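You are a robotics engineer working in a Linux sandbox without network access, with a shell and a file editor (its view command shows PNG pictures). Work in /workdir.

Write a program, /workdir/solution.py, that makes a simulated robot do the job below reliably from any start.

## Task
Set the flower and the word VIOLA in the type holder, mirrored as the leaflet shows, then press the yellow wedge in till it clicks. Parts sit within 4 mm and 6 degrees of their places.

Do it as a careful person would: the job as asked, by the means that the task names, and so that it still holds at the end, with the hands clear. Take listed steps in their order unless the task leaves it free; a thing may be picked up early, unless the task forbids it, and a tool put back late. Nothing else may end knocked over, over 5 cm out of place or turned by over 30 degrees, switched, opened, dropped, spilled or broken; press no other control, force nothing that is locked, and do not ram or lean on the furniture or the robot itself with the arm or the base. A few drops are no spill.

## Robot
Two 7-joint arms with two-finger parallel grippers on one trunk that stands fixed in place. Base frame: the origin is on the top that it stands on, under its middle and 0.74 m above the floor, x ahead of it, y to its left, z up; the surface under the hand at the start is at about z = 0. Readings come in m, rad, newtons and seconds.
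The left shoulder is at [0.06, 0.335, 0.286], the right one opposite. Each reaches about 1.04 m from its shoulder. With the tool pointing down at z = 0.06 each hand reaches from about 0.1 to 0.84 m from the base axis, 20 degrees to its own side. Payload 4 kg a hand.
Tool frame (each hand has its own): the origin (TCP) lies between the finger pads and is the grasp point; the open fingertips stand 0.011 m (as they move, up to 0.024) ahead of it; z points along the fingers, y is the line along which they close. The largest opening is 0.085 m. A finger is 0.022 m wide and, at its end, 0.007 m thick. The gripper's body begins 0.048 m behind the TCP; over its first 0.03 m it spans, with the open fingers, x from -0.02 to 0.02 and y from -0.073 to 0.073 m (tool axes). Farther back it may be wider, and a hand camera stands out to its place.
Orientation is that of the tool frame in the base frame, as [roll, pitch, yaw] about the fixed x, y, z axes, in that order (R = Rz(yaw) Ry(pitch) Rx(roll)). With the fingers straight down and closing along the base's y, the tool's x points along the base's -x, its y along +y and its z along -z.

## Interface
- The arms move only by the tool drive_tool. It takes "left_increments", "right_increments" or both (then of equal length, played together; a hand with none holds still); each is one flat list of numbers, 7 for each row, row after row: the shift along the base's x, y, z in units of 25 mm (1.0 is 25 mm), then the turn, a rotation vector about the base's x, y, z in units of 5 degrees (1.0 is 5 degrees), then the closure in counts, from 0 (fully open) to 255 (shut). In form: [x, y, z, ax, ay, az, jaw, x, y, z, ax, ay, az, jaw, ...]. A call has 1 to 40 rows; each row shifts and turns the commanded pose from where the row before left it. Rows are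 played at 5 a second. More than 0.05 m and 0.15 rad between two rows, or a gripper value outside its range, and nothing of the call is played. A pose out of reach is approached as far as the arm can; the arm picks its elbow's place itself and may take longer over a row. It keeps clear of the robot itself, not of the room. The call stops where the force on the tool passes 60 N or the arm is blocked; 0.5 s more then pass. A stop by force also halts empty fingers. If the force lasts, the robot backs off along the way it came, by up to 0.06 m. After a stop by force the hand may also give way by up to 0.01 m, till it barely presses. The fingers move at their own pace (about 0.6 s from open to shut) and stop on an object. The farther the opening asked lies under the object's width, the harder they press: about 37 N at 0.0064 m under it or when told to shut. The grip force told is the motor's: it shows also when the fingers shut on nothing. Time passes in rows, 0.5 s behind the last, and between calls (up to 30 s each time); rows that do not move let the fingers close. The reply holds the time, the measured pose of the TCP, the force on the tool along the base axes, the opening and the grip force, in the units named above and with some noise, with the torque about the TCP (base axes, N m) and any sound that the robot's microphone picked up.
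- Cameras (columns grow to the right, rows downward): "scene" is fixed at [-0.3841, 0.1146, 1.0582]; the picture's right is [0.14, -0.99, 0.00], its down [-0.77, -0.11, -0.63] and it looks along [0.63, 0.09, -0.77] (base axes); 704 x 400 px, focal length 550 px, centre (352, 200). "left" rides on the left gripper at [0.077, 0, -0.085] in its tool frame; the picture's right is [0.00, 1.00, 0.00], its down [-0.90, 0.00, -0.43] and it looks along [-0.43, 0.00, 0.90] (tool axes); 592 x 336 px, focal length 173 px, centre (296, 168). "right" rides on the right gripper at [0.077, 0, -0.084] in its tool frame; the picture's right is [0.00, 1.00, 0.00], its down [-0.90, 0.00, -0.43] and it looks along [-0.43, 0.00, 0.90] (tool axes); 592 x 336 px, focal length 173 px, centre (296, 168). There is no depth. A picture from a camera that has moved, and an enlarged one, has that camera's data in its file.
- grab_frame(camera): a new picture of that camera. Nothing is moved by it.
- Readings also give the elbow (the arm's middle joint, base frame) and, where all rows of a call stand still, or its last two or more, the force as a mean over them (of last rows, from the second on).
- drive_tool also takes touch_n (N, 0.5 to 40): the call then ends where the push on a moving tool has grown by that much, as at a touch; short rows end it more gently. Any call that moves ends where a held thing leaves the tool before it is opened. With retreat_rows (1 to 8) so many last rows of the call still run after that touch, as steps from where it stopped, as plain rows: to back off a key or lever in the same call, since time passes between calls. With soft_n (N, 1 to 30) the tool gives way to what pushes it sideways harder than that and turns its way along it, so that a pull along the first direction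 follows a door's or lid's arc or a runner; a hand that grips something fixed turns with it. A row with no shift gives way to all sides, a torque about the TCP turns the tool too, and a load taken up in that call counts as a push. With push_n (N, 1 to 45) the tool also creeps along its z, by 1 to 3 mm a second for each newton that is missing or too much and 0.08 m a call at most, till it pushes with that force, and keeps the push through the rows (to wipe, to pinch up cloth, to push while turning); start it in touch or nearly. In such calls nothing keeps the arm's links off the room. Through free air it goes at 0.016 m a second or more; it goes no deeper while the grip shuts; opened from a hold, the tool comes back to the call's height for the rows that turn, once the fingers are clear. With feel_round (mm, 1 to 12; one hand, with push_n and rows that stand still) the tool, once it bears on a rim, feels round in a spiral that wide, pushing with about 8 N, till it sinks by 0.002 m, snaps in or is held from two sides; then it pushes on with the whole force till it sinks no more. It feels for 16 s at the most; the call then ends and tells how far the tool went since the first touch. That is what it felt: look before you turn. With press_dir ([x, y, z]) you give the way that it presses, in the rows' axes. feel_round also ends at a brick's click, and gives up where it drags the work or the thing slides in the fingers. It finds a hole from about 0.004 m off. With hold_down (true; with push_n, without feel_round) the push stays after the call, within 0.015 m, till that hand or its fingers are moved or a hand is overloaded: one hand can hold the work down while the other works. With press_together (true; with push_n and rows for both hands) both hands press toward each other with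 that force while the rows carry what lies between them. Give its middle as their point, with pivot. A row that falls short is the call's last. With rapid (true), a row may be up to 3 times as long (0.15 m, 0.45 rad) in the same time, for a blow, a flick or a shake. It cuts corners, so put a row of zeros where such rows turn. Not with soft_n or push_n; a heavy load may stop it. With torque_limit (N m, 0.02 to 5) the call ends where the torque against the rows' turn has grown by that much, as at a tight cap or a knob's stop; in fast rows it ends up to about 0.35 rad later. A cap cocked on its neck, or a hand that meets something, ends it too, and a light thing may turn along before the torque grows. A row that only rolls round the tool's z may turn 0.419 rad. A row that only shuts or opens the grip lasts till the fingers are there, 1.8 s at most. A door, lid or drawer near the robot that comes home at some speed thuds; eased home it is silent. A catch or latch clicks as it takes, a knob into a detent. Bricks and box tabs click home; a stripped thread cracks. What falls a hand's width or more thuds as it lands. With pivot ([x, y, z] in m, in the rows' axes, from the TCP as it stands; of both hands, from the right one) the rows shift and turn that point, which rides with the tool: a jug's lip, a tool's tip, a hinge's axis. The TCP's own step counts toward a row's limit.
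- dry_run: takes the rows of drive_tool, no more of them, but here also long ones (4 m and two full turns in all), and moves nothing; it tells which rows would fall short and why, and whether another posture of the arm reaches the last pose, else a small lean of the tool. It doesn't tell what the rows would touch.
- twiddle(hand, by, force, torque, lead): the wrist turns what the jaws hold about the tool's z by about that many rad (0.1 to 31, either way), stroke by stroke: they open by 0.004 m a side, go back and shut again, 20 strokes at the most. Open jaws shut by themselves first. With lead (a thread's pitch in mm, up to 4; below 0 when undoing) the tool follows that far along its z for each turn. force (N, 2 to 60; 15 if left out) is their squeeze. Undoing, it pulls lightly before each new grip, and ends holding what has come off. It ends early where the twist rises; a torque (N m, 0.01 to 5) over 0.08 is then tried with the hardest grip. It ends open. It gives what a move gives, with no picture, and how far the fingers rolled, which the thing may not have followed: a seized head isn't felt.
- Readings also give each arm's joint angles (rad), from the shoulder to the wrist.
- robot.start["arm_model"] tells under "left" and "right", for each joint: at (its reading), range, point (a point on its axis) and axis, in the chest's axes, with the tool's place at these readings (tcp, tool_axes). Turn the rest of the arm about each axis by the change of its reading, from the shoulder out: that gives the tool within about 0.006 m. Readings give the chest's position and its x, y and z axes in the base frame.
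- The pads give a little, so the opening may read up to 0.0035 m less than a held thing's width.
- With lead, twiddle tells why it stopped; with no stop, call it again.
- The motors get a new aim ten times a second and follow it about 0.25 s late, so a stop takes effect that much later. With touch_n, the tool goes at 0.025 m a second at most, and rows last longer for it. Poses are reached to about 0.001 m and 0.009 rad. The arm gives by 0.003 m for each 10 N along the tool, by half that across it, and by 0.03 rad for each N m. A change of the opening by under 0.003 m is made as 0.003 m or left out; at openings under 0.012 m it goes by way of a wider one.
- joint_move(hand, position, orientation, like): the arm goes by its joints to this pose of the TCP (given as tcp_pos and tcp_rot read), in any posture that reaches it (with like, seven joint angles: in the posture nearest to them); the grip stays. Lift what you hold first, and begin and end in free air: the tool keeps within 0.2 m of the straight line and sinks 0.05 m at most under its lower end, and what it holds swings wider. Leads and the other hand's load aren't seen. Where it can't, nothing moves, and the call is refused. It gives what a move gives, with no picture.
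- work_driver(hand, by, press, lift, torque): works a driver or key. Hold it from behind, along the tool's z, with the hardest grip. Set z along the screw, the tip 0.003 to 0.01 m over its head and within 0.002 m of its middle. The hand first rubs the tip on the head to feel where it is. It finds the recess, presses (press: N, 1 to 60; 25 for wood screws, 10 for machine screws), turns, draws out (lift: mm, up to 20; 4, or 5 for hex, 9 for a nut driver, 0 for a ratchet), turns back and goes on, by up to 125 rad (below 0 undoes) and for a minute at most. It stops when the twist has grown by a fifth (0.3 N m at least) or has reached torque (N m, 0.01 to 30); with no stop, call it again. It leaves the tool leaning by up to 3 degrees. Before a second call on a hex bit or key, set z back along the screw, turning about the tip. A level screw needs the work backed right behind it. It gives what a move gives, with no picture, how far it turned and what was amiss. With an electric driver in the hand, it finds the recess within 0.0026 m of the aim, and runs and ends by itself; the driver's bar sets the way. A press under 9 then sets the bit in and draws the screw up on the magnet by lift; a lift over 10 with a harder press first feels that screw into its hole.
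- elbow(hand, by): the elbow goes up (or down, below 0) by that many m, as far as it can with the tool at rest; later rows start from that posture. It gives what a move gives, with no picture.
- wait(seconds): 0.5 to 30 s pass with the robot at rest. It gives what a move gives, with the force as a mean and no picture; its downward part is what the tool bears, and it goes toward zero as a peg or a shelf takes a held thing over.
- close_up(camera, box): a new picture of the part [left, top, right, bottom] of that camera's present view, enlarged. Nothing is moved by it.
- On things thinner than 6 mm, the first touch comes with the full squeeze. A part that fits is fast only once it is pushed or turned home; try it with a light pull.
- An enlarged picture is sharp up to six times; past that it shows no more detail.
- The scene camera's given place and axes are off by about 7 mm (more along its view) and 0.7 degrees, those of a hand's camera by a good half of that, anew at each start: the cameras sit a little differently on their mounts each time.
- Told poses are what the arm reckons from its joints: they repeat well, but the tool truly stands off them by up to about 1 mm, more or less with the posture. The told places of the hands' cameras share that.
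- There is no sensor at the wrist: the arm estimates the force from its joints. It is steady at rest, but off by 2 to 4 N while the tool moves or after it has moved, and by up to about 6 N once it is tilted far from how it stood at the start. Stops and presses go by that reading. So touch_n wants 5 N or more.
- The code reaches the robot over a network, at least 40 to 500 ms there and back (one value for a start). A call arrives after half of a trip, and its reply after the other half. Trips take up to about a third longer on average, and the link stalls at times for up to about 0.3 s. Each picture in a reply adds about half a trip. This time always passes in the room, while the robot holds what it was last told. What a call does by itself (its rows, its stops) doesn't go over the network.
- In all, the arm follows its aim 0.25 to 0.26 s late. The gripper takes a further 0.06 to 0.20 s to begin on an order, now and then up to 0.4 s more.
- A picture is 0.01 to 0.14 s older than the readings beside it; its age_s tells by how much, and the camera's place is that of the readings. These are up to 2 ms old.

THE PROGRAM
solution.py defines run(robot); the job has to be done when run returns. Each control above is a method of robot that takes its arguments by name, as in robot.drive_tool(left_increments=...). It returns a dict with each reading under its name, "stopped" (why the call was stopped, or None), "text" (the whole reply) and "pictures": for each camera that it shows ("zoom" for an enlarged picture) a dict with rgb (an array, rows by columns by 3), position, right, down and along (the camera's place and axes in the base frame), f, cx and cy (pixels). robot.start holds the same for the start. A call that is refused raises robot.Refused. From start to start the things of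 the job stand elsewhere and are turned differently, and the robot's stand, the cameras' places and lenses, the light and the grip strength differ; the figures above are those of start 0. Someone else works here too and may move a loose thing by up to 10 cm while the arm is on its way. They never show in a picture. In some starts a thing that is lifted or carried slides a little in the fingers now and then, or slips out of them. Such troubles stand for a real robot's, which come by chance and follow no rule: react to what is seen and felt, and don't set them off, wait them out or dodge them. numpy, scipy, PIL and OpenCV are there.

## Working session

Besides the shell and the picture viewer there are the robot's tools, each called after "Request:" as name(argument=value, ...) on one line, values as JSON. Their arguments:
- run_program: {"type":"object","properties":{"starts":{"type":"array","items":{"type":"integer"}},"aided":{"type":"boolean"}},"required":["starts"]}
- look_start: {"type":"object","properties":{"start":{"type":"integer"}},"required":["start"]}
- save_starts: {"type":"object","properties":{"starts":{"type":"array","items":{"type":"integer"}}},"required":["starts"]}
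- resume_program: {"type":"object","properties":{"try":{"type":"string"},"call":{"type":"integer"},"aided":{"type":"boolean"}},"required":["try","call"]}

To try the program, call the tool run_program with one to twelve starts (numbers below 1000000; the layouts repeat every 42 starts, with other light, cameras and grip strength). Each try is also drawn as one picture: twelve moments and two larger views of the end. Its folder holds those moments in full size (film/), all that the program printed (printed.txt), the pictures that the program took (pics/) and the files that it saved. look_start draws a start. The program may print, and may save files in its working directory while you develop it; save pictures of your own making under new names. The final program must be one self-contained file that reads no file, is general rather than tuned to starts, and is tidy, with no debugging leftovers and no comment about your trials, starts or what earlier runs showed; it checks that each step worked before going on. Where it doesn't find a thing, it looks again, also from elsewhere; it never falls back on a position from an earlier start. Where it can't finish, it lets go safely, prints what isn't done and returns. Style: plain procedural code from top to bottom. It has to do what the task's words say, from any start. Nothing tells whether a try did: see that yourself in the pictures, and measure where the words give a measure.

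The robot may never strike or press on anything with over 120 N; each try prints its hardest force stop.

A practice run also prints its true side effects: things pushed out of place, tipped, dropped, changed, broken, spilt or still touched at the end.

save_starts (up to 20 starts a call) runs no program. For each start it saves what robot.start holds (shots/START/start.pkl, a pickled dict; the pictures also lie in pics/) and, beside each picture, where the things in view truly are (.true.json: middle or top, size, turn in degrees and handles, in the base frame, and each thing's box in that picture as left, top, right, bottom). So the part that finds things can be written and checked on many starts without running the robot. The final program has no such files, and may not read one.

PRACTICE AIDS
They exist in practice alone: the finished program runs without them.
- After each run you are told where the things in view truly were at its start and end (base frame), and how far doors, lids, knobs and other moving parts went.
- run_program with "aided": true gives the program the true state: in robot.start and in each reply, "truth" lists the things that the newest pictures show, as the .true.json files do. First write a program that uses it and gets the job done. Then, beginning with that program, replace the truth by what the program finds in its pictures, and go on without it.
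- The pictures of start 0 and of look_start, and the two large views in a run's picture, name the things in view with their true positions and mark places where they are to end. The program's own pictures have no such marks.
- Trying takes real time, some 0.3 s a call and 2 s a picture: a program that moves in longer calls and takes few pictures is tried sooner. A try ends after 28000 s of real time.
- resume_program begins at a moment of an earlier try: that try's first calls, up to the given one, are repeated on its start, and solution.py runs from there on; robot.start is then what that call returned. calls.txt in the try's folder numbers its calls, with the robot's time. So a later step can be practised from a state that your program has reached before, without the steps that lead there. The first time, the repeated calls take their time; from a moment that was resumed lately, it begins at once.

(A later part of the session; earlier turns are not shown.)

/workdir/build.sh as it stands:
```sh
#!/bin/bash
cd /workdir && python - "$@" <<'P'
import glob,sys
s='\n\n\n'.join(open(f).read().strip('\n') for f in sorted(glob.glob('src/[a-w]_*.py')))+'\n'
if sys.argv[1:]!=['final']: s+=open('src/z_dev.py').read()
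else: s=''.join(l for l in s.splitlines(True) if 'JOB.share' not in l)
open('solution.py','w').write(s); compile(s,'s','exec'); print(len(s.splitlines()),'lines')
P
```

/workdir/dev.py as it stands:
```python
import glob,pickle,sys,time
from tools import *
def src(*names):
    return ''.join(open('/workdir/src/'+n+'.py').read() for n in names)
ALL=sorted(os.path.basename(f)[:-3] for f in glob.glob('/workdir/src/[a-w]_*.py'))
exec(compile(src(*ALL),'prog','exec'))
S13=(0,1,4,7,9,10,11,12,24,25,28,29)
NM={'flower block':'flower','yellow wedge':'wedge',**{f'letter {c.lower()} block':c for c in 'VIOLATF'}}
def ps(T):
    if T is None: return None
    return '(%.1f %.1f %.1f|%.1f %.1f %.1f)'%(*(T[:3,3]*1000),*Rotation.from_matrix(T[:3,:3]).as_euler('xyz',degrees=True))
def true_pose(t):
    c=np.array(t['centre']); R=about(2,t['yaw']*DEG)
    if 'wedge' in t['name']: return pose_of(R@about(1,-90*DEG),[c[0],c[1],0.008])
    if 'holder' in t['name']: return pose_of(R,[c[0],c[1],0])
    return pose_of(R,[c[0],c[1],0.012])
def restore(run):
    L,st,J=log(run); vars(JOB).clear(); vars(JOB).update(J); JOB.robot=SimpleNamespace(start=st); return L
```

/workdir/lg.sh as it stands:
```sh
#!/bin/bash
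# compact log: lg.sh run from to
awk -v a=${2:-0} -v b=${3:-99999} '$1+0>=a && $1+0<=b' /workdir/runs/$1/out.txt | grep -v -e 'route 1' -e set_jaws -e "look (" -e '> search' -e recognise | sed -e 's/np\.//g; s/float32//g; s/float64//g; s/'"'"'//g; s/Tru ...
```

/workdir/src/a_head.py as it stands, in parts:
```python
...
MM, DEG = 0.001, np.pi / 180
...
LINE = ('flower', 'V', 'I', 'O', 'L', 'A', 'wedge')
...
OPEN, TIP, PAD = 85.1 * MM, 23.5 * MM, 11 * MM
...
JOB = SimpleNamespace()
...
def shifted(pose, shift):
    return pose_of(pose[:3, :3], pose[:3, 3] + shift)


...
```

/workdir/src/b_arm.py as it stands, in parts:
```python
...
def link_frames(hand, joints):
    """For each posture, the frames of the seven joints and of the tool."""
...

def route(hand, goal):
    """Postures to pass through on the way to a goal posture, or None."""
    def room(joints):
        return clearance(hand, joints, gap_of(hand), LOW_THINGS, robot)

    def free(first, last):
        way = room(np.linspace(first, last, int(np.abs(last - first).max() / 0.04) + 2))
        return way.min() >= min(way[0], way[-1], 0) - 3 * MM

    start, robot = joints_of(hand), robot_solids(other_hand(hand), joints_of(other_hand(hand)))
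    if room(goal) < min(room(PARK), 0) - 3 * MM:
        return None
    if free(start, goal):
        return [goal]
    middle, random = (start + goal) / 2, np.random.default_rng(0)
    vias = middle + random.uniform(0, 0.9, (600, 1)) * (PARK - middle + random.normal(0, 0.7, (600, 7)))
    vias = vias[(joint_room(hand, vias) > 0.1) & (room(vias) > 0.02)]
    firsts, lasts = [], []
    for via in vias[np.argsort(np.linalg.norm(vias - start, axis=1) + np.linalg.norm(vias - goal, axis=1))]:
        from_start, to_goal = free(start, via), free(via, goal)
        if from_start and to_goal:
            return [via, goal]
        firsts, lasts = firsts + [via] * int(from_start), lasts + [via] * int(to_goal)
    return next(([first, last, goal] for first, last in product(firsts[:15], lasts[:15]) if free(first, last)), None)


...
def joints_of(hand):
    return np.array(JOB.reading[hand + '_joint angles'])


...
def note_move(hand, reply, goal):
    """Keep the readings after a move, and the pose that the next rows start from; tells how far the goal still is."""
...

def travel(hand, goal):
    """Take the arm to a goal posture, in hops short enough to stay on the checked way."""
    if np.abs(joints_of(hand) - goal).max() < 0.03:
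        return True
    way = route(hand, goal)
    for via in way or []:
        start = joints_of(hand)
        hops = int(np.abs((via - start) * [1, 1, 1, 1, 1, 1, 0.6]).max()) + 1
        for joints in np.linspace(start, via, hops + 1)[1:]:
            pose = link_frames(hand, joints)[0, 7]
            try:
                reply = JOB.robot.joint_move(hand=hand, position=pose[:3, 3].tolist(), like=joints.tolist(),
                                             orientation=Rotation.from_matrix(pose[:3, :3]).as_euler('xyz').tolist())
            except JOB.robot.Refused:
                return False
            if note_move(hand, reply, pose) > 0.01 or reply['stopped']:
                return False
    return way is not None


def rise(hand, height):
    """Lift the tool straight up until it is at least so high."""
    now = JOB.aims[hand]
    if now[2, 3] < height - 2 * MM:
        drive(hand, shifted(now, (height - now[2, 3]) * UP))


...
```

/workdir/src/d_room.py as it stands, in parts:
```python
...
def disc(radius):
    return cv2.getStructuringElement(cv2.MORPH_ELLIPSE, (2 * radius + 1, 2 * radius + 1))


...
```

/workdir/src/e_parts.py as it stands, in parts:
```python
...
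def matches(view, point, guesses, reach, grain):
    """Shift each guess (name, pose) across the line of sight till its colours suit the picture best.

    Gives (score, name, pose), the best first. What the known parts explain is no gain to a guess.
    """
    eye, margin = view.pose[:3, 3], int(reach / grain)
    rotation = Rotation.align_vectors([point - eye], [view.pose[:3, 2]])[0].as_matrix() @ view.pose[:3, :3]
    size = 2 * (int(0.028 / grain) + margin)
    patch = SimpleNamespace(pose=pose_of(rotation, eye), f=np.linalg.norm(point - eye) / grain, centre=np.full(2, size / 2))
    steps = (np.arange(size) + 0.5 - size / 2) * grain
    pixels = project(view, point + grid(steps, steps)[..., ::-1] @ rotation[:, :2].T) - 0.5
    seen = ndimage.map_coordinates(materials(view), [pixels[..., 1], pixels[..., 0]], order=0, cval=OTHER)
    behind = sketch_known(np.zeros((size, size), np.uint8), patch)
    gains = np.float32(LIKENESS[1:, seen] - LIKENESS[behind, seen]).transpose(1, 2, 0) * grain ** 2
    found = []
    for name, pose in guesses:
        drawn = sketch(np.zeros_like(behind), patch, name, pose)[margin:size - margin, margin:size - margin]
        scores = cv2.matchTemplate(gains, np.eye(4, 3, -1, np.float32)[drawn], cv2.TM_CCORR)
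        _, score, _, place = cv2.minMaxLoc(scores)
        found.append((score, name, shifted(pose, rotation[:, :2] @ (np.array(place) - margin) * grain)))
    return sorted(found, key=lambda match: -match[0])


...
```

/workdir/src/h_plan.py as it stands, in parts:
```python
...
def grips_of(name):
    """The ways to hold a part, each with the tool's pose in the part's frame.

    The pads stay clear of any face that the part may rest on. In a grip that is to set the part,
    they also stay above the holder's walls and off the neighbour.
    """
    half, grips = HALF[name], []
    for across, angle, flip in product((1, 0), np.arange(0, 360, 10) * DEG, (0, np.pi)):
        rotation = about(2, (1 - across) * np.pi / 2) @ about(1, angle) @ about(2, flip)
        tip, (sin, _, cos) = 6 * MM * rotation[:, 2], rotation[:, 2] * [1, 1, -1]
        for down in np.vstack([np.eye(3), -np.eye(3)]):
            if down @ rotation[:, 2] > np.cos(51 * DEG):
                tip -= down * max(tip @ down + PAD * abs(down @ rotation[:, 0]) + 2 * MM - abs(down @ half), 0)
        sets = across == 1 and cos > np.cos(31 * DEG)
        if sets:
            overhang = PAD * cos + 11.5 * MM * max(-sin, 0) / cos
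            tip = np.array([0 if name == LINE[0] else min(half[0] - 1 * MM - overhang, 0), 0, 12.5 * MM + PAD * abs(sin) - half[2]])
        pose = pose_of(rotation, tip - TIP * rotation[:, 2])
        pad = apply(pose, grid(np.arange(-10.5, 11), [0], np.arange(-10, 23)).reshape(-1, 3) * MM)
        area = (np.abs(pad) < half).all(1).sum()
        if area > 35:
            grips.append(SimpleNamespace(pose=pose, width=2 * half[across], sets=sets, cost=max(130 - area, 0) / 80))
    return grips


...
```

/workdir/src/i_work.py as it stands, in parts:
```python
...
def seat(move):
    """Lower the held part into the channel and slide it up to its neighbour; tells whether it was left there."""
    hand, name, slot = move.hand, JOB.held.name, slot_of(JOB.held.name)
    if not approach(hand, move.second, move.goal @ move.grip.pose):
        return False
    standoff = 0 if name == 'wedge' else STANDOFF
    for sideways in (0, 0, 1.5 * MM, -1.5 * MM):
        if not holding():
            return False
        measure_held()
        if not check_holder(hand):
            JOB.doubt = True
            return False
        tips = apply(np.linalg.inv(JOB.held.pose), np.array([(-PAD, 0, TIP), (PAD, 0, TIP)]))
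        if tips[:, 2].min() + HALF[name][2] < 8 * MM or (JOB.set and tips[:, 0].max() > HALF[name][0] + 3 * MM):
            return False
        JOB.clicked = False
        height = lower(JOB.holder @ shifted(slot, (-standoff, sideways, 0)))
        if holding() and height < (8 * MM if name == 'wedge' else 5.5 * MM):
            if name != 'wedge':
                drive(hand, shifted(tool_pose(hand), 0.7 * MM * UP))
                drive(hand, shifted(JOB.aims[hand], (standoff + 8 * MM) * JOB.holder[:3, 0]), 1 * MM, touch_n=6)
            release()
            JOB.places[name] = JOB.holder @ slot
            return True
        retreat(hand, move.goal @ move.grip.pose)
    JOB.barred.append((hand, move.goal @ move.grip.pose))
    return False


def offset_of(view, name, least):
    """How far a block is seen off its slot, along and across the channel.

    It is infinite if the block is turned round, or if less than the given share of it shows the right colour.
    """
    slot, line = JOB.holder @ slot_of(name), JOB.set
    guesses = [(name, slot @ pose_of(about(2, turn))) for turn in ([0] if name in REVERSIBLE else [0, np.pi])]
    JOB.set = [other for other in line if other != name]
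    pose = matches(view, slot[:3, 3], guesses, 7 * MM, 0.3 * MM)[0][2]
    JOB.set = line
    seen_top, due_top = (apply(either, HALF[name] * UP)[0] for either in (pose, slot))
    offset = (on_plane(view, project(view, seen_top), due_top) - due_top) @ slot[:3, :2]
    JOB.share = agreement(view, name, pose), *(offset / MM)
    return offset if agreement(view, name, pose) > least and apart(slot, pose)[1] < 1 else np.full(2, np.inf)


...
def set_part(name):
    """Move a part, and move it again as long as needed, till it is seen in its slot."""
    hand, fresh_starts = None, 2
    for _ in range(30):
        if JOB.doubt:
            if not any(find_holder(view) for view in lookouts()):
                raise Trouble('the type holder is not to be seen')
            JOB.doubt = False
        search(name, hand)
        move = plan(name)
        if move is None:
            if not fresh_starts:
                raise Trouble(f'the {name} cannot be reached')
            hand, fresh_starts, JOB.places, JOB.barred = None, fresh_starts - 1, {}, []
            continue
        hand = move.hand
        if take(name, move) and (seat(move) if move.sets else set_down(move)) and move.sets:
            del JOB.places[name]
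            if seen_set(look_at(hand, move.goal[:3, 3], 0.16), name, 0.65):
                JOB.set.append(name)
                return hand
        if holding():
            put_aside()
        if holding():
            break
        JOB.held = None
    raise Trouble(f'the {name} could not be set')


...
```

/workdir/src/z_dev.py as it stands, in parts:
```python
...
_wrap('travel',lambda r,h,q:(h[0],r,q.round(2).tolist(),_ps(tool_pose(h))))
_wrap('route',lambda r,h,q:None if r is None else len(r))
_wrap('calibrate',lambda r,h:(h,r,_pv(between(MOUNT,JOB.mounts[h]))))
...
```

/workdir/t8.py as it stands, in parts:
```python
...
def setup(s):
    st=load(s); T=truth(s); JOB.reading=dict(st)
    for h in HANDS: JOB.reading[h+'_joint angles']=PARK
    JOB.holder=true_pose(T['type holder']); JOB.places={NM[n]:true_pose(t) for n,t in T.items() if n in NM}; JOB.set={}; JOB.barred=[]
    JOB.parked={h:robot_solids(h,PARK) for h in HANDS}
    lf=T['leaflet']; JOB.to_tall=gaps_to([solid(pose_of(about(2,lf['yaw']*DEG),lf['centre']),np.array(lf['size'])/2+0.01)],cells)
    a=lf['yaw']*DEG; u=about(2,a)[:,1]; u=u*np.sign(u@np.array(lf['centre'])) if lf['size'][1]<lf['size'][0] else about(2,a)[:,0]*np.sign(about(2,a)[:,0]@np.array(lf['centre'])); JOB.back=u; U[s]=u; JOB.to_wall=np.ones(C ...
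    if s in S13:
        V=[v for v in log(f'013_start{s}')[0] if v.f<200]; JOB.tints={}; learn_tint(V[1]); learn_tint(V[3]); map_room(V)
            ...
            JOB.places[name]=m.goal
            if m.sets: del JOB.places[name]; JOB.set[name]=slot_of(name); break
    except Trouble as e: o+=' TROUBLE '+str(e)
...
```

```bash
cd /workdir && python - <<'P'
p='src/i_work.py'; s=open(p).read()
s=s.replace("""            hand, fresh_starts, JOB.places, JOB.barred = None, fresh_starts - 1, {}, []
""","""            hand, fresh_starts, JOB.barred = None, fresh_starts - 1, []
            del JOB.places[name]
""")
open(p,'w').write(s)
P
sed -i 's/JOB.set={}/JOB.set=[]/; s/JOB.set\[name\]=slot_of(name)/JOB.set.append(name)/' t8.py; ./build.sh
```

```text
1397 lines
```

Request:
run_program(starts=[4,19,20,22,28,29,30,3,5,6], aided=true)

```text
start 4: the program ran to its end; ended at 371 s after 227 calls; force stops 0; side effects: none; picture: runs/019_start4/film.png
truly, at the start (base frame, m): type holder middle [0.19, 0.112, 0.014], turned -96.0 degrees; flower block middle [0.089, 0.121, 0.013], turned -172.0 degrees; letter v block middle [0.35, 0.345, 0.013], turned -35.0 degrees; letter i block middle [0.372, 0.182, 0.013], turned -156.0 degrees; letter o block middle [0.197, 0.272, 0.013], turned 76.0 degrees; letter l block middle [0.302, 0.158, 0.013], turned -27.0 degrees; letter a block middle [0.317, 0.252, 0.013], turned 160.0 degrees; yellow wedge middle [0.092, -0.019, 0.008], turned -1.0 degrees; leaflet middle [0.529, 0.087, 0.133], turned -94.0 degrees; letter f block middle [0.178, -0.08, 0.013], turned -96.0 degrees; letter t block middle [0.178, 0.34, 0.013], turned -86.0 degrees
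truly, at the end (base frame, m): type holder middle [0.19, 0.112, 0.014], turned -96.0 degrees; flower block middle [0.184, 0.056, 0.029], turned -96.0 degrees; letter v block middle [0.186, 0.078, 0.029], turned -96.0 degrees; letter i block middle [0.188, 0.094, 0.029], turned -96.0 degrees; letter o block middle [0.19, 0.112, 0.029], turned 83.0 degrees; letter l block middle [0.192, 0.132, 0.029], turned -97.0 degrees; letter a block middle [0.194, 0.151, 0.029], turned -97.0 degrees; yellow wedge middle [0.196, 0.171, 0.031], turned -95.0 degrees
The line is set and the wedge has clicked.

start 19: the program ran to its end; ended at 330 s after 209 calls; force stops 0; side effects: none; picture: runs/019_start19/film.png
truly, at the start (base frame, m): type holder middle [0.242, -0.079, 0.014], turned 99.0 degrees; flower block middle [0.123, -0.133, 0.013], turned 94.0 degrees; letter v block middle [0.186, 0.066, 0.013], turned -86.0 degrees; letter i block middle [0.364, -0.114, 0.013], turned 138.0 degrees; letter o block middle [0.332, -0.064, 0.013], turned 100.0 degrees; letter l block middle [0.343, -0.227, 0.013], turned 82.0 degrees; letter a block middle [0.145, -0.014, 0.013], turned -125.0 degrees; yellow wedge middle [0.379, -0.01, 0.008], turned 108.0 degrees; leaflet middle [0.567, -0.111, 0.133], turned -80.0 degrees; letter t block middle [0.228, 0.09, 0.013], turned -86.0 degrees; letter f block middle [0.228, -0.33, 0.013], turned -96.0 degrees
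truly, at the end (base frame, m): type holder middle [0.242, -0.079, 0.014], turned 99.0 degrees; flower block middle [0.234, -0.023, 0.029], turned 99.0 degrees; letter v block middle [0.237, -0.045, 0.029], turned 99.0 degrees; letter i block middle [0.239, -0.061, 0.029], turned 99.0 degrees; letter o block middle [0.242, -0.078, 0.029], turned 99.0 degrees; letter l block middle [0.245, -0.098, 0.029], turned 99.0 degrees; letter a block middle [0.248, -0.117, 0.029], turned 99.0 degrees; yellow wedge middle [0.251, -0.138, 0.031], turned 98.0 degrees
The line is set and the wedge has clicked.

start 20: the program ran to its end; ended at 346 s after 225 calls; force stops 0; side effects: none; picture: runs/019_start20/film.png
truly, at the start (base frame, m): type holder middle [0.173, -0.177, 0.014], turned -95.0 degrees; flower block middle [0.222, -0.009, 0.013], turned 32.0 degrees; letter v block middle [0.289, -0.202, 0.013], turned 161.0 degrees; letter o block middle [0.161, -0.006, 0.013], turned -107.0 degrees; letter l block middle [0.065, -0.117, 0.013], turned -71.0 degrees; letter a block middle [0.308, -0.15, 0.013], turned 76.0 degrees; yellow wedge middle [0.297, -0.262, 0.008], turned 22.0 degrees; leaflet middle [0.503, -0.263, 0.133], turned -95.0 degrees; letter t block middle [0.178, 0.04, 0.013], turned -86.0 degrees
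truly, at the end (base frame, m): type holder middle [0.173, -0.177, 0.014], turned -95.0 degrees; flower block middle [0.168, -0.234, 0.029], turned -95.0 degrees; letter v block middle [0.17, -0.212, 0.029], turned -95.0 degrees; letter i block middle [0.171, -0.196, 0.029], turned 85.0 degrees; letter o block middle [0.172, -0.178, 0.029], turned -95.0 degrees; letter l block middle [0.175, -0.158, 0.029], turned -95.0 degrees; letter a block middle [0.176, -0.139, 0.029], turned -95.0 degrees; yellow wedge middle [0.178, -0.119, 0.031], turned -95.0 degrees
The line is set and the wedge has clicked.

start 22: the program ran to its end; ended at 347 s after 227 calls; force stops 0; side effects: none; picture: runs/019_start22/film.png
truly, at the start (base frame, m): type holder middle [0.295, 0.08, 0.014], turned -64.0 degrees; flower block middle [0.381, 0.319, 0.013], turned 156.0 degrees; letter v block middle [0.509, 0.218, 0.013], turned 102.0 degrees; letter i block middle [0.512, 0.346, 0.013], turned -121.0 degrees; letter o block middle [0.444, 0.181, 0.013], turned 67.0 degrees; letter l block middle [0.331, 0.28, 0.013], turned -45.0 degrees; letter a block middle [0.395, 0.126, 0.013], turned 92.0 degrees; yellow wedge middle [0.186, 0.322, 0.008], turned -116.0 degrees; leaflet middle [0.598, 0.05, 0.133], turned -132.0 degrees; letter t block middle [0.437, 0.397, 0.013], turned -131.0 degrees; letter f block middle [0.14, 0.1, 0.013], turned -141.0 degrees
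truly, at the end (base frame, m): type holder middle [0.295, 0.08, 0.014], turned -64.0 degrees; flower block middle [0.319, 0.029, 0.029], turned -64.0 degrees; letter v block middle [0.311, 0.048, 0.029], turned -64.0 degrees; letter i block middle [0.303, 0.063, 0.029], turned 116.0 degrees; letter o block middle [0.295, 0.079, 0.029], turned 116.0 degrees; letter l block middle [0.287, 0.097, 0.029], turned -63.0 degrees; letter a block middle [0.278, 0.115, 0.029], turned -63.0 degrees; yellow wedge middle [0.269, 0.133, 0.031], turned 115.0 degrees
The line is set and the wedge has clicked.

start 28: the program ran to its end; ended at 456 s after 244 calls; force stops 0; side effects: none; picture: runs/019_start28/film.png
truly, at the start (base frame, m): type holder middle [0.203, 0.154, 0.014], turned -98.0 degrees; flower block middle [0.309, 0.194, 0.013], turned -147.0 degrees; letter v block middle [0.314, 0.139, 0.013], turned 125.0 degrees; letter i block middle [0.234, -0.075, 0.013], turned -177.0 degrees; letter o block middle [0.181, 0.438, 0.013], turned 81.0 degrees; letter l block middle [0.117, 0.157, 0.013], turned 85.0 degrees; letter a block middle [0.085, 0.029, 0.013], turned -76.0 degrees; yellow wedge middle [0.068, 0.139, 0.008], turned -84.0 degrees; leaflet middle [0.505, 0.252, 0.133], turned -92.0 degrees; letter f block middle [0.178, -0.03, 0.013], turned -96.0 degrees
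truly, at the end (base frame, m): type holder middle [0.203, 0.154, 0.014], turned -98.0 degrees; flower block middle [0.196, 0.098, 0.029], turned -97.0 degrees; letter v block middle [0.198, 0.119, 0.029], turned -97.0 degrees; letter i block middle [0.2, 0.136, 0.029], turned -97.0 degrees; letter o block middle [0.202, 0.153, 0.029], turned -97.0 degrees; letter l block middle [0.205, 0.173, 0.029], turned -97.0 degrees; letter a block middle [0.207, 0.192, 0.029], turned -97.0 degrees; yellow wedge middle [0.21, 0.212, 0.031], turned 83.0 degrees
The line is set and the wedge has clicked.

start 29: the program ran to its end; ended at 502 s after 259 calls; force stops 0; side effects: none; picture: runs/019_start29/film.png
truly, at the start (base frame, m): type holder middle [0.275, 0.501, 0.014], turned -24.0 degrees; flower block middle [0.28, 0.202, 0.013], turned -122.0 degrees; letter v block middle [0.248, 0.095, 0.013], turned -92.0 degrees; letter i block middle [0.161, 0.022, 0.013], turned 72.0 degrees; letter o block middle [0.176, 0.155, 0.013], turned -151.0 degrees; letter l block middle [0.423, 0.191, 0.013], turned -68.0 degrees; letter a block middle [0.09, 0.084, 0.013], turned 11.0 degrees; yellow wedge middle [0.293, 0.384, 0.008], turned -76.0 degrees; leaflet middle [0.584, 0.052, 0.133], turned -89.0 degrees; letter f block middle [0.178, -0.03, 0.013], turned -96.0 degrees; letter t block middle [0.178, 0.39, 0.013], turned -86.0 degrees
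truly, at the end (base frame, m): type holder middle [0.275, 0.501, 0.014], turned -24.0 degrees; flower block middle [0.327, 0.478, 0.029], turned -24.0 degrees; letter v block middle [0.307, 0.486, 0.029], turned -24.0 degrees; letter i block middle [0.292, 0.493, 0.029], turned 156.0 degrees; letter o block middle [0.276, 0.5, 0.029], turned 156.0 degrees; letter l block middle [0.257, 0.508, 0.029], turned -24.0 degrees; letter a block middle [0.24, 0.517, 0.029], turned -24.0 degrees; yellow wedge middle [0.221, 0.525, 0.031], turned 156.0 degrees
The line is set and the wedge has clicked.

start 30: the program ran to its end; ended at 473 s after 258 calls; force stops 0; side effects: none; picture: runs/019_start30/film.png
truly, at the start (base frame, m): type holder middle [0.166, -0.128, 0.014], turned -106.0 degrees; flower block middle [0.291, -0.047, 0.013], turned -17.0 degrees; letter v block middle [0.304, -0.221, 0.013], turned 116.0 degrees; letter i block middle [0.334, -0.143, 0.013], turned 92.0 degrees; letter o block middle [0.036, -0.245, 0.013], turned -169.0 degrees; letter l block middle [0.288, -0.138, 0.013], turned -124.0 degrees; letter a block middle [0.234, -0.31, 0.013], turned 15.0 degrees; yellow wedge middle [0.252, 0.066, 0.008], turned -109.0 degrees; leaflet middle [0.535, -0.095, 0.133], turned -103.0 degrees; letter t block middle [0.178, 0.04, 0.013], turned -86.0 degrees; letter f block middle [0.178, -0.38, 0.013], turned -96.0 degrees
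truly, at the end (base frame, m): type holder middle [0.166, -0.128, 0.014], turned -106.0 degrees; flower block middle [0.151, -0.182, 0.029], turned -106.0 degrees; letter v block middle [0.157, -0.162, 0.029], turned -106.0 degrees; letter i block middle [0.162, -0.146, 0.029], turned -106.0 degrees; letter o block middle [0.167, -0.129, 0.029], turned -106.0 degrees; letter l block middle [0.171, -0.109, 0.029], turned -106.0 degrees; letter a block middle [0.177, -0.091, 0.029], turned -106.0 degrees; yellow wedge middle [0.183, -0.071, 0.031], turned 75.0 degrees
The line is set and the wedge has clicked.

start 3: the program ran to its end; ended at 370 s after 220 calls; force stops 0; side effects: none; picture: runs/019_start3/film.png
truly, at the start (base frame, m): type holder middle [0.14, 0.035, 0.014], turned -89.0 degrees; flower block middle [0.181, 0.292, 0.013], turned -130.0 degrees; letter v block middle [0.243, 0.071, 0.013], turned 16.0 degrees; letter i block middle [0.23, 0.001, 0.013], turned -117.0 degrees; letter o block middle [0.367, 0.179, 0.013], turned -47.0 degrees; letter l block middle [0.272, -0.189, 0.013], turned 74.0 degrees; letter a block middle [0.163, -0.108, 0.013], turned 92.0 degrees; yellow wedge middle [0.38, 0.118, 0.008], turned -131.0 degrees; leaflet middle [0.548, -0.03, 0.133], turned -85.0 degrees; letter f block middle [0.228, -0.23, 0.013], turned -96.0 degrees; letter t block middle [0.228, 0.19, 0.013], turned -86.0 degrees
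truly, at the end (base frame, m): type holder middle [0.14, 0.035, 0.014], turned -89.0 degrees; flower block middle [0.142, -0.022, 0.029], turned -89.0 degrees; letter v block middle [0.141, 0.0, 0.029], turned -89.0 degrees; letter i block middle [0.141, 0.016, 0.029], turned -89.0 degrees; letter o block middle [0.14, 0.034, 0.029], turned -89.0 degrees; letter l block middle [0.139, 0.054, 0.029], turned -88.0 degrees; letter a block middle [0.139, 0.073, 0.029], turned -88.0 degrees; yellow wedge middle [0.139, 0.094, 0.031], turned 93.0 degrees
The line is set and the wedge has clicked.

start 5: the program ran to its end; ended at 393 s after 222 calls; force stops 0; side effects: none; picture: runs/019_start5/film.png
truly, at the start (base frame, m): type holder middle [0.32, -0.164, 0.014], turned -180.0 degrees; flower block middle [0.202, -0.022, 0.013], turned -30.0 degrees; letter v block middle [0.194, 0.203, 0.013], turned 4.0 degrees; letter i block middle [0.373, -0.254, 0.013], turned 153.0 degrees; letter o block middle [0.281, -0.002, 0.013], turned -54.0 degrees; letter l block middle [0.256, 0.089, 0.013], turned 79.0 degrees; letter a block middle [0.323, -0.254, 0.013], turned 82.0 degrees; yellow wedge middle [0.079, -0.107, 0.008], turned 145.0 degrees; leaflet middle [0.574, -0.102, 0.133], turned -91.0 degrees; letter t block middle [0.178, 0.14, 0.013], turned -86.0 degrees; letter f block middle [0.178, -0.28, 0.013], turned -96.0 degrees
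truly, at the end (base frame, m): type holder middle [0.32, -0.164, 0.014], turned -180.0 degrees; flower block middle [0.264, -0.163, 0.029], turned -180.0 degrees; letter v block middle [0.285, -0.164, 0.029], turned -180.0 degrees; letter i block middle [0.302, -0.164, 0.029], turned -180.0 degrees; letter o block middle [0.319, -0.164, 0.029], turned 0.0 degrees; letter l block middle [0.339, -0.163, 0.029], turned -179.0 degrees; letter a block middle [0.359, -0.163, 0.029], turned -179.0 degrees; yellow wedge middle [0.379, -0.164, 0.031], turned 180.0 degrees
The line is set and the wedge has clicked.

start 6: the program ran to its end; ended at 394 s after 230 calls; force stops 0; side effects: none; picture: runs/019_start6/film.png
truly, at the start (base frame, m): type holder middle [0.271, 0.224, 0.014], turned -134.0 degrees; flower block middle [0.469, 0.221, 0.013], turned 118.0 degrees; letter v block middle [0.407, 0.186, 0.013], turned -90.0 degrees; letter i block middle [0.187, 0.104, 0.013], turned 70.0 degrees; letter o block middle [0.52, 0.317, 0.013], turned 105.0 degrees; letter l block middle [0.233, 0.052, 0.013], turned -87.0 degrees; letter a block middle [0.326, 0.108, 0.013], turned 13.0 degrees; yellow wedge middle [0.202, 0.295, 0.008], turned 55.0 degrees; leaflet middle [0.516, 0.013, 0.133], turned -143.0 degrees; letter t block middle [0.437, 0.397, 0.013], turned -131.0 degrees; letter f block middle [0.14, 0.1, 0.013], turned -141.0 degrees
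truly, at the end (base frame, m): type holder middle [0.271, 0.224, 0.014], turned -134.0 degrees; flower block middle [0.232, 0.183, 0.029], turned -134.0 degrees; letter v block middle [0.247, 0.199, 0.029], turned -134.0 degrees; letter i block middle [0.259, 0.211, 0.029], turned 46.0 degrees; letter o block middle [0.271, 0.224, 0.029], turned 46.0 degrees; letter l block middle [0.285, 0.238, 0.029], turned -134.0 degrees; letter a block middle [0.298, 0.252, 0.029], turned -134.0 degrees; yellow wedge middle [0.312, 0.267, 0.031], turned -134.0 degrees
The line is set and the wedge has clicked.
```

```bash
cd /workdir; python sm.py 019
```

```text
019_start3  fr0:-0.9/0.0
  81:V[r 0] notake 100:[r 0] notake 100:[r 0] h-1.1 ok(-0.98) Ir0:-0.3/-0.0 Ol0:-1.1/-0.33 Ll10:-0.4/-0.0 Al0:-0.5/-0.0
  272:w[l -40>50] h2.5 310:[r 0] h1.2 ok(0.0) >press_wedge {['heard: snap']} >inspect ok(0.27) ok(-0.29) ok(0.13) ok(-0.0) ok(0.27) ok(-0.28) ok(0.0) >let_go END t369.5 cpu28
019_start4  fr0:-0.4/-0.0 Vl-10:-0.6/-0.34 Ir0:-0.1/0.0 Or0:-0.6/-0.33 Lr0:0.1/0.0 Ar0:-0.3/-0.33
  242:w[l 20>20] h-0.5 276:[l -40>50] h1.9 318:[r 0] h-0.4 ok(0.0) >press_wedge {['heard: snap']} >inspect ok(0.23) ok(0.17) ok(0.08) ok(-0.4) ok(-0.08) ok(-0.0) ok(0.0) >let_go END t371.0 cpu31
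019_start5  fl0:-0.8/-0.33 Vr0:0.8/-0.0 Ir0:-0.6/-0.33 Or0:-0.3/-0.65
  204:L[r 0] SLIP notravel noseat 220:[r 0] h-1.2 ok(-0.32) Al0:0.2/-0.33
  299:w[l -40>50] h1.1 336:[r 0] h-0.0 ok(0.0) >press_wedge {['heard: snap']} >inspect ok(-0.26) ok(0.28) ok(-0.54) ok(0.37) ok(0.34) ok(-0.3) ok(0.0) >let_go END t393.2 cpu33
019_start6  fr0:0.4/0.01 Vr0:0.2/0.32 Ir0:-0.8/0.0 Ol10:-0.3/0.31 Lr0:0.1/-0.0 Ar0:-0.5/-0.65
  264:w[r -40>50] REFUSED notravel nodown >put_aside REFUSED notravel nodown REFUSED notravel nodown h-0.1 299:[r -40>50] h1.0 334:[l 10] h1.1 ok(0.0) >press_wedge {['heard: snap']} >inspect ok(0.22) ok(-0.21) ok(0.01) ok(0.22) ok(-0.44) ok(0.0) ok(0.0) >let_go END t393.8 cpu25
019_start19  fl0:-0.3/0.0 Vl-10:-0.3/-0.35 Ir0:-0.3/-0.0 Or0:0.3/-0.33 Lr10:0.1/-0.0
  192:A[l 0] DQ h-0.2 ok(-0.33)
  239:w[r -40>50] h0.7 278:[l 0] h1.0 ok(0.0) >press_wedge {['heard: snap']} >inspect ok(0.38) ok(-0.74) ok(-0.06) ok(0.71) ok(-0.33) ok(0.01) ok(0.0) >let_go END t329.7 cpu32
019_start20  fl0:-0.5/0.33 Vl0:-0.2/0.0 Il-20:0.3/-0.37 Ol0:-0.2/-0.32 Ll0:-0.7/0.0 Al0:0.3/0.0
  239:w[l 0>0] h0.2 264:[l 50>-40] h-1.0 302:[l 0] h1.0 ok(0.0) >press_wedge {['heard: snap']} >inspect ok(-0.01) ok(-0.16) ok(-0.19) ok(-0.01) MISFIT(9.41) ok(-0.02) ok(0.0) ok(0.01) >let_go END t345.5 cpu33
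019_start22 
  24:f[l 0] notake 53:[l 0] notake 54:[l 0] slid(0.0,-3.5,-0) h-1.0 ok(0.33) Vl0:-0.2/-1.64 Il0:0.6/-0.32 Ol0:-0.4/-0.33 Ll-10:-0.6/0.34
  215:A[l 0] slid(0.0,-4.5,0) h0.8 ok(0.32)
  252:w[l 50>-40] h-0.9 293:[r 0] h-0.0 ok(0.0) >press_wedge {['heard: snap']} >inspect ok(0.31) ok(-0.0) ok(0.12) ok(0.3) ok(-1.29) ok(0.1) ok(0.0) >let_go END t346.8 cpu30
019_start28  fr0:-0.8/-0.66 Vr0:-0.8/-0.0 Ir0:-1.1/-0.33 Ol30:-1.3/0.0 Lr0:-0.0/0.0
  264:A[rx 20>20] h-0.6 301:[r 0] h-1.4 ok(-0.33)
  338:w[r 0>0] h-0.2 364:[r -40>50] slid(-2.5,-0.0,9) h0.9 403:[r 0] h0.7 ok(0.0) >press_wedge {['heard: snap']} >inspect ok(0.22) ok(-0.41) ok(0.23) ok(-0.0) ok(-0.23) ok(-0.31) ok(0.0) >let_go END t456.1 cpu34
019_start29  fl0:-0.3/0.66 Vl-10:-0.4/-0.34 Il0:-0.4/0.0 Ol-30:-0.4/-0.0 Ll0:0.7/-0.0
  248:A[l 20] SLIP notravel noseat 268:[lx -40>50] notake 277:[l 50>-40] slid(0.5,-2.5,6) h-0.0 325:[l 0] h-0.2 ok(-0.0)
  360:w[r 10>10] h1.3 402:[l -40>50] h2.6 448:[l 0] h1.5 ok(0.0) >press_wedge {['heard: snap']} >inspect ok(0.29) ok(-0.29) ok(-0.17) ok(-0.17) ok(0.24) ok(-0.18) ok(0.0) >let_go END t501.7 cpu31
019_start30  fl10:0.6/-0.0 Vl0:-0.4/0.33 Il0:1.2/-0.65
  159:O[lx -20>-20] h1.4 194:[r -10] slid(-0.0,-5.5,0) h0.0 ok(-0.68) Ll0:0.8/0.32 Al0:-0.1/-0.0
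  321:w[r -40>50] SLIP notake 352:[r -40>50] h2.5 394:[l 0] h9.9 h10.0 h1.5 ok(0.0) >press_wedge {['heard: snap']} >inspect ok(0.61) ok(-0.58) ok(0.19) ok(-0.37) MISFIT(9.45) ok(0.17) ok(0.0) ok(-0.26) >let_go END t472.9 cpu43
```

```bash
cd /workdir && W=330 ./lg.sh 019_start6 264 300; W=200 ./lg.sh 019_start30 394 460
```

```text
 264.1 seat True 
 264.1 seen_set (A, True, [0.9, -0.65, 0.29], TE(-0.5 -0.6|-0.2) z14.0) 
 264.1 plan (wedge, right, STAGE, 28, -40, 50, (204.0 295.5 7.8|55.3 -90.0 0.0), (350.0 400.0 14.8|0.0 0.0 -90.0), 4.3) cpu 2.1
 264.1 travel (l, True, [0.0, -0.3, 0.0, 1.2, 0.0, 1.7, 0.0], (342.0 328.7 617.8|-179.8 -31.1 -0.4)) 
 272.9 travel (r, True, [1.31, 0.75, -0.31, 1.82, 1.69, 0.53, 1.11], (197.5 286.3 106.5|-179.7 40.0 -124.6)) 
 272.9 identify [197.0, 286.0] True None [(wedge, (202.4 293.7 7.8|54.7 -90.0 0.0), 0.96, TE(0.4 -1.3|-0.3) z8.0)]
 277.7 drive (r, z26.8, err, [-0.5, 0.6, -0.0], F, [0.0, -2.2, 2.8], gap, 0.0372, , {touch_n: 7}) 
 281.7 take (wedge, True) 
 281.7 travel (l, True, [0.0, -0.3, 0.0, 1.2, 0.0, 1.7, 0.0], (342.0 328.7 617.8|-179.8 -31.1 -0.4)) 
 281.7 route 2 
 281.7 REFUSED joint_move it found no way there; nothing moved
 281.7 travel (r, False, [0.88, 0.96, -0.26, 1.44, 1.62, -0.26, -1.09], (196.2 284.4 107.1|179.9 40.1 -125.5)) 
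 281.7 set_down False 
 281.7 > put_aside ()
 281.7 travel (l, True, [0.0, -0.3, 0.0, 1.2, 0.0, 1.7, 0.0], (342.0 328.7 617.8|-179.8 -31.1 -0.4)) 
 281.7 REFUSED joint_move it found no way there; nothing moved
 281.7 travel (r, False, [1.06, 0.95, -0.0, 1.26, 2.31, -0.44, 1.19], (196.2 284.4 107.1|179.9 40.1 -125.5)) 
 281.7 set_down False 
 281.7 travel (l, True, [0.0, -0.3, 0.0, 1.2, 0.0, 1.7, 0.0], (342.0 328.7 617.8|-179.8 -31.1 -0.4)) 
 281.7 REFUSED joint_move it found no way there; nothing moved
 281.7 travel (r, False, [1.22, 0.87, -0.0, 1.44, 2.19, -0.27, 1.21], (196.2 284.4 107.1|179.9 40.1 -125.5)) 
 281.7 set_down False 
 281.7 travel (l, True, [0.0, -0.3, 0.0, 1.2, 0.0, 1.7, 0.0], (342.0 328.7 617.8|-179.8 -31.1 -0.4)) 
 281.7 route 2 
 288.5 travel (r, True, [1.15, 1.18, -0.45, 0.8, 0.93, 0.64, 2.4], (344.2 490.1 106.5|179.7 40.0 -120.2)) 
 288.5 measure_held ([0.76, (-0.5 -0.0 -0.5|-0.0 -0.0 -0.0)], TE(-0.0 -0.7|65.1) z88.0) 
 294.9 drive (r, z18.3, err, [-0.0, 0.7, 8.9], F, [-1.3, -3.3, 2.5], gap, 0.028, STOP, {touch_n: 6}) 
 294.9 lower -0.1 
 298.8 set_down True 
 298.8 plan (wedge, right, STAGE, 28, -40, 50, (350.0 500.0 7.8|60.0 -90.0 0.0), (350.0 450.0 14.8|0.0 0.0 -90.0), 3.7) cpu 2.1
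 298.8 travel (l, True, [0.0, -0.3, 0.0, 1.2, 0.0, 1.7, 0.0], (342.0 328.7 617.8|-179.8 -31.1 -0.4)) 
 403.5 travel (r, True, [0.0, -0.3, 0.0, 1.2, 0.0, 1.7, 0.0], (341.1 -328.9 618.0|-179.9 -31.0 0.2)) 
 403.5 route 2 
 409.9 travel (l, True, [0.93, 0.48, 0.0, 1.93, -0.0, 0.73, 0.64], (300.1 3.9 115.7|-179.8 0.1 -90.0)) 
 409.9 identify [300.0, 2.0] True None [(wedge, (299.8 -0.8 14.8|0.0 0.0 90.3), 0.99, TE(-0.2 -1.8|0.3) z15.0)]
 414.8 drive (l, z35.8, err, [0.2, -0.4, -0.1], F, [0.2, 0.1, -0.4], gap, 0.0367, , {touch_n: 7}) 
 418.8 take (wedge, True) 
 418.8 travel (r, True, [0.0, -0.3, 0.0, 1.2, 0.0, 1.7, 0.0], (341.2 -328.7 617.8|-179.9 -31.0 0.1)) 
 420.7 travel (l, True, [1.27, 0.47, 0.0, 1.86, -0.0, 0.8, 0.58], (182.6 -69.4 132.4|180.0 -0.1 -105.7)) 
 420.7 measure_held ([0.97, (-1.0 -0.0 -0.5|0.0 -0.0 0.0)], TE(-0.2 -1.3|0.2) z111.0) 
 420.7 fit_holder (True, [0.59, 43.76, 44.0], (166.1 -129.8 0.0|0.0 -0.0 -105.6), TE(0.1 -1.8|0.4) z14.0) 
 427.0 drive (l, z43.5, err, [0.0, -0.1, 18.9], F, [-0.2, 0.9, 0.7], gap, 0.0281, STOP, {touch_n: 6}) 
 427.0 lower 9.9 
 429.7 measure_held ([0.97, (-1.0 -0.0 -0.5|0.0 -0.0 0.0)], TE(-0.1 -0.3|0.2) z112.0) 
 429.7 fit_holder (True, [0.59, 44.0, 44.0], (166.4 -129.4 0.0|0.0 0.0 -105.6), TE(0.4 -1.4|0.4) z14.0) 
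 435.7 drive (l, z43.5, err, [-0.2, -0.1, 19.0], F, [0.1, 2.0, 0.4], gap, 0.0281, STOP, {touch_n: 6}) 
 435.7 lower 10.0 
 438.4 measure_held ([0.96, (-0.5 -0.0 0.5|0.0 -0.0 0.0)], TE(-0.8 -1.6|0.2) z112.0) 
 438.4 fit_holder (True, [0.55, 43.23, 44.0], (166.4 -129.9 0.0|0.0 0.0 -105.7), TE(0.4 -1.9|0.3) z14.0) 
 444.7 drive (l, z42.5, err, [-0.8, 1.2, 10.5], F, [-1.2, 3.2, 1.4], gap, 0.0281, STOP, {touch_n: 6}) 
 444.7 lower 1.5 
 448.7 seat True 
 448.7 seen_set (wedge, True, [1.0, 0.0, 0.0], TE(0.5 -1.6|0.3) z14.0) 
 448.7 > press_wedge (left,)
 452.2    TEXT drive_tool [heard: snap]
 455.4 drive (l, z44.5, err, [0.9, -1.6, 25.5], F, [0.4, 1.9, 1.3], gap, 0.0, STOP, {touch_n: 20}) 
 456.4 > inspect ()
 456.4 travel (r, True, [0.0, -0.3, 0.0, 1.2, 0.0, 1.7, 0.0], (341.2 -328.7 617.8|-179.9 -31.0 0.1)) 
```

```bash
cd /workdir && cat > ed.py <<'P'
def sub(p,*pairs):
    p='/workdir/'+p; s=open(p).read()
    for a,b in pairs:
        assert a in s,(p,a)
        s=s.replace(a,b)
    open(p,'w').write(s)
def between(p,a,b,new):
    p='/workdir/'+p; s=open(p).read(); i=s.index(a); j=s.index(b,i+1) if b else len(s)
    open(p,'w').write(s[:i]+new+s[j:])
P
python - <<'P'
from ed import *
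sub('src/b_arm.py',
('''def route(hand, goal):
    """Postures to pass through on the way to a goal posture, or None."""''','''def route(hand, goal, attempt):
    """Postures to pass through on the way to a goal posture, or None; each attempt gives another way."""'''),
("    if free(start, goal):\n","    if attempt == 0 and free(start, goal):\n"),
("np.random.default_rng(0)","np.random.default_rng(attempt)"))
between('src/b_arm.py','def travel','def rise','''def follow(hand, way):
    """Take the arm through some postures, in hops short enough to stay on the checked way."""
    for via in way:
        start = joints_of(hand)
        hops = int(np.abs((via - start) * [1, 1, 1, 1, 1, 1, 0.6]).max()) + 1
        for joints in np.linspace(start, via, hops + 1)[1:]:
            pose = link_frames(hand, joints)[0, 7]
            reply = JOB.robot.joint_move(hand=hand, position=pose[:3, 3].tolist(), like=joints.tolist(),
                                         orientation=Rotation.from_matrix(pose[:3, :3]).as_euler('xyz').tolist())
            if note_move(hand, reply, pose) > 0.01 or reply['stopped']:
                return False
    return True


def travel(hand, goal):
    """Take the arm to a goal posture, by another way if one is refused; tells whether it got there."""
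    if np.abs(joints_of(hand) - goal).max() < 0.03:
        return True
    for way in filter(None, (route(hand, goal, attempt) for attempt in range(4))):
        try:
            return follow(hand, way)
        except JOB.robot.Refused:
            continue
    return False


''')
sub('src/e_parts.py',("cv2.minMaxLoc(scores)","cv2.minMaxLoc(scores, disc(margin))"))
sub('src/h_plan.py',("""            overhang = PAD * cos + 11.5 * MM * max(-sin, 0) / cos
            tip = np.array([0 if name == LINE[0] else min(half[0] - 1 * MM - overhang, 0), 0,""","""            overhang = PAD * cos + 11.5 * MM * max(-sin, 0) / cos + (3 * MM if name == 'wedge' else 1 * MM)
            tip = np.array([0 if name == LINE[0] else min(half[0] - overhang, 0), 0,"""))
sub('src/i_work.py',
("    for sideways in (0, 0, 1.5 * MM, -1.5 * MM):","    for nudge in np.array([(0, 0, 0), (-1, 0, 0), (0, 1, 0), (0, -1, 0), (1, 0, 0)]) * 1.5 * MM:"),
("shifted(slot, (-standoff, sideways, 0))","shifted(slot, nudge - (standoff, 0, 0))"),
("guesses, 7 * MM, 0.3 * MM","guesses, 6 * MM, 0.3 * MM"))
sub('src/z_dev.py',("lambda r,h,q:None if r is None else len(r)","lambda r,h,q,a:None if r is None else len(r)"))
P
./build.sh; python - <<'P'
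from dev import *
for g in grips_of('wedge'):
    if g.sets: print(g.pose[:3,3].round(4),g.pose[:3,2].round(2),g.pose[:3,0].round(2),round(g.cost,2))
P
```

```text
1403 lines
[-0.0163  0.      0.0234] [ 0.5   0.   -0.87] [-0.87  0.   -0.5 ] 0.29
[-0.0163  0.      0.0234] [ 0.5   0.   -0.87] [0.87 0.   0.5 ] 0.29
[-0.0134  0.      0.0233] [ 0.34  0.   -0.94] [-0.94  0.   -0.34] 0.01
[-0.0134  0.      0.0233] [ 0.34  0.   -0.94] [0.94 0.   0.34] 0.01
[-0.0099  0.      0.0226] [ 0.17  0.   -0.98] [-0.98  0.   -0.17] 0.0
[-0.0099  0.      0.0226] [ 0.17  0.   -0.98] [0.98 0.   0.17] 0.0
[-0.006  0.     0.021] [ 0.  0. -1.] [-1.  0. -0.] 0.0
[-0.006  0.     0.021] [ 0.  0. -1.] [1. 0. 0.] 0.0
[-0.0038  0.      0.0226] [-0.17  0.   -0.98] [-0.98  0.    0.17] 0.0
[-0.0038  0.      0.0226] [-0.17  0.   -0.98] [ 0.98  0.   -0.17] 0.0
[-0.0015  0.      0.0233] [-0.34  0.   -0.94] [-0.94  0.    0.34] 0.0
[-0.0015  0.      0.0233] [-0.34  0.   -0.94] [ 0.94  0.   -0.34] 0.0
[0.0006 0.     0.0234] [-0.5   0.   -0.87] [-0.87  0.    0.5 ] 0.0
[0.0006 0.     0.0234] [-0.5   0.   -0.87] [ 0.87  0.   -0.5 ] 0.0
```

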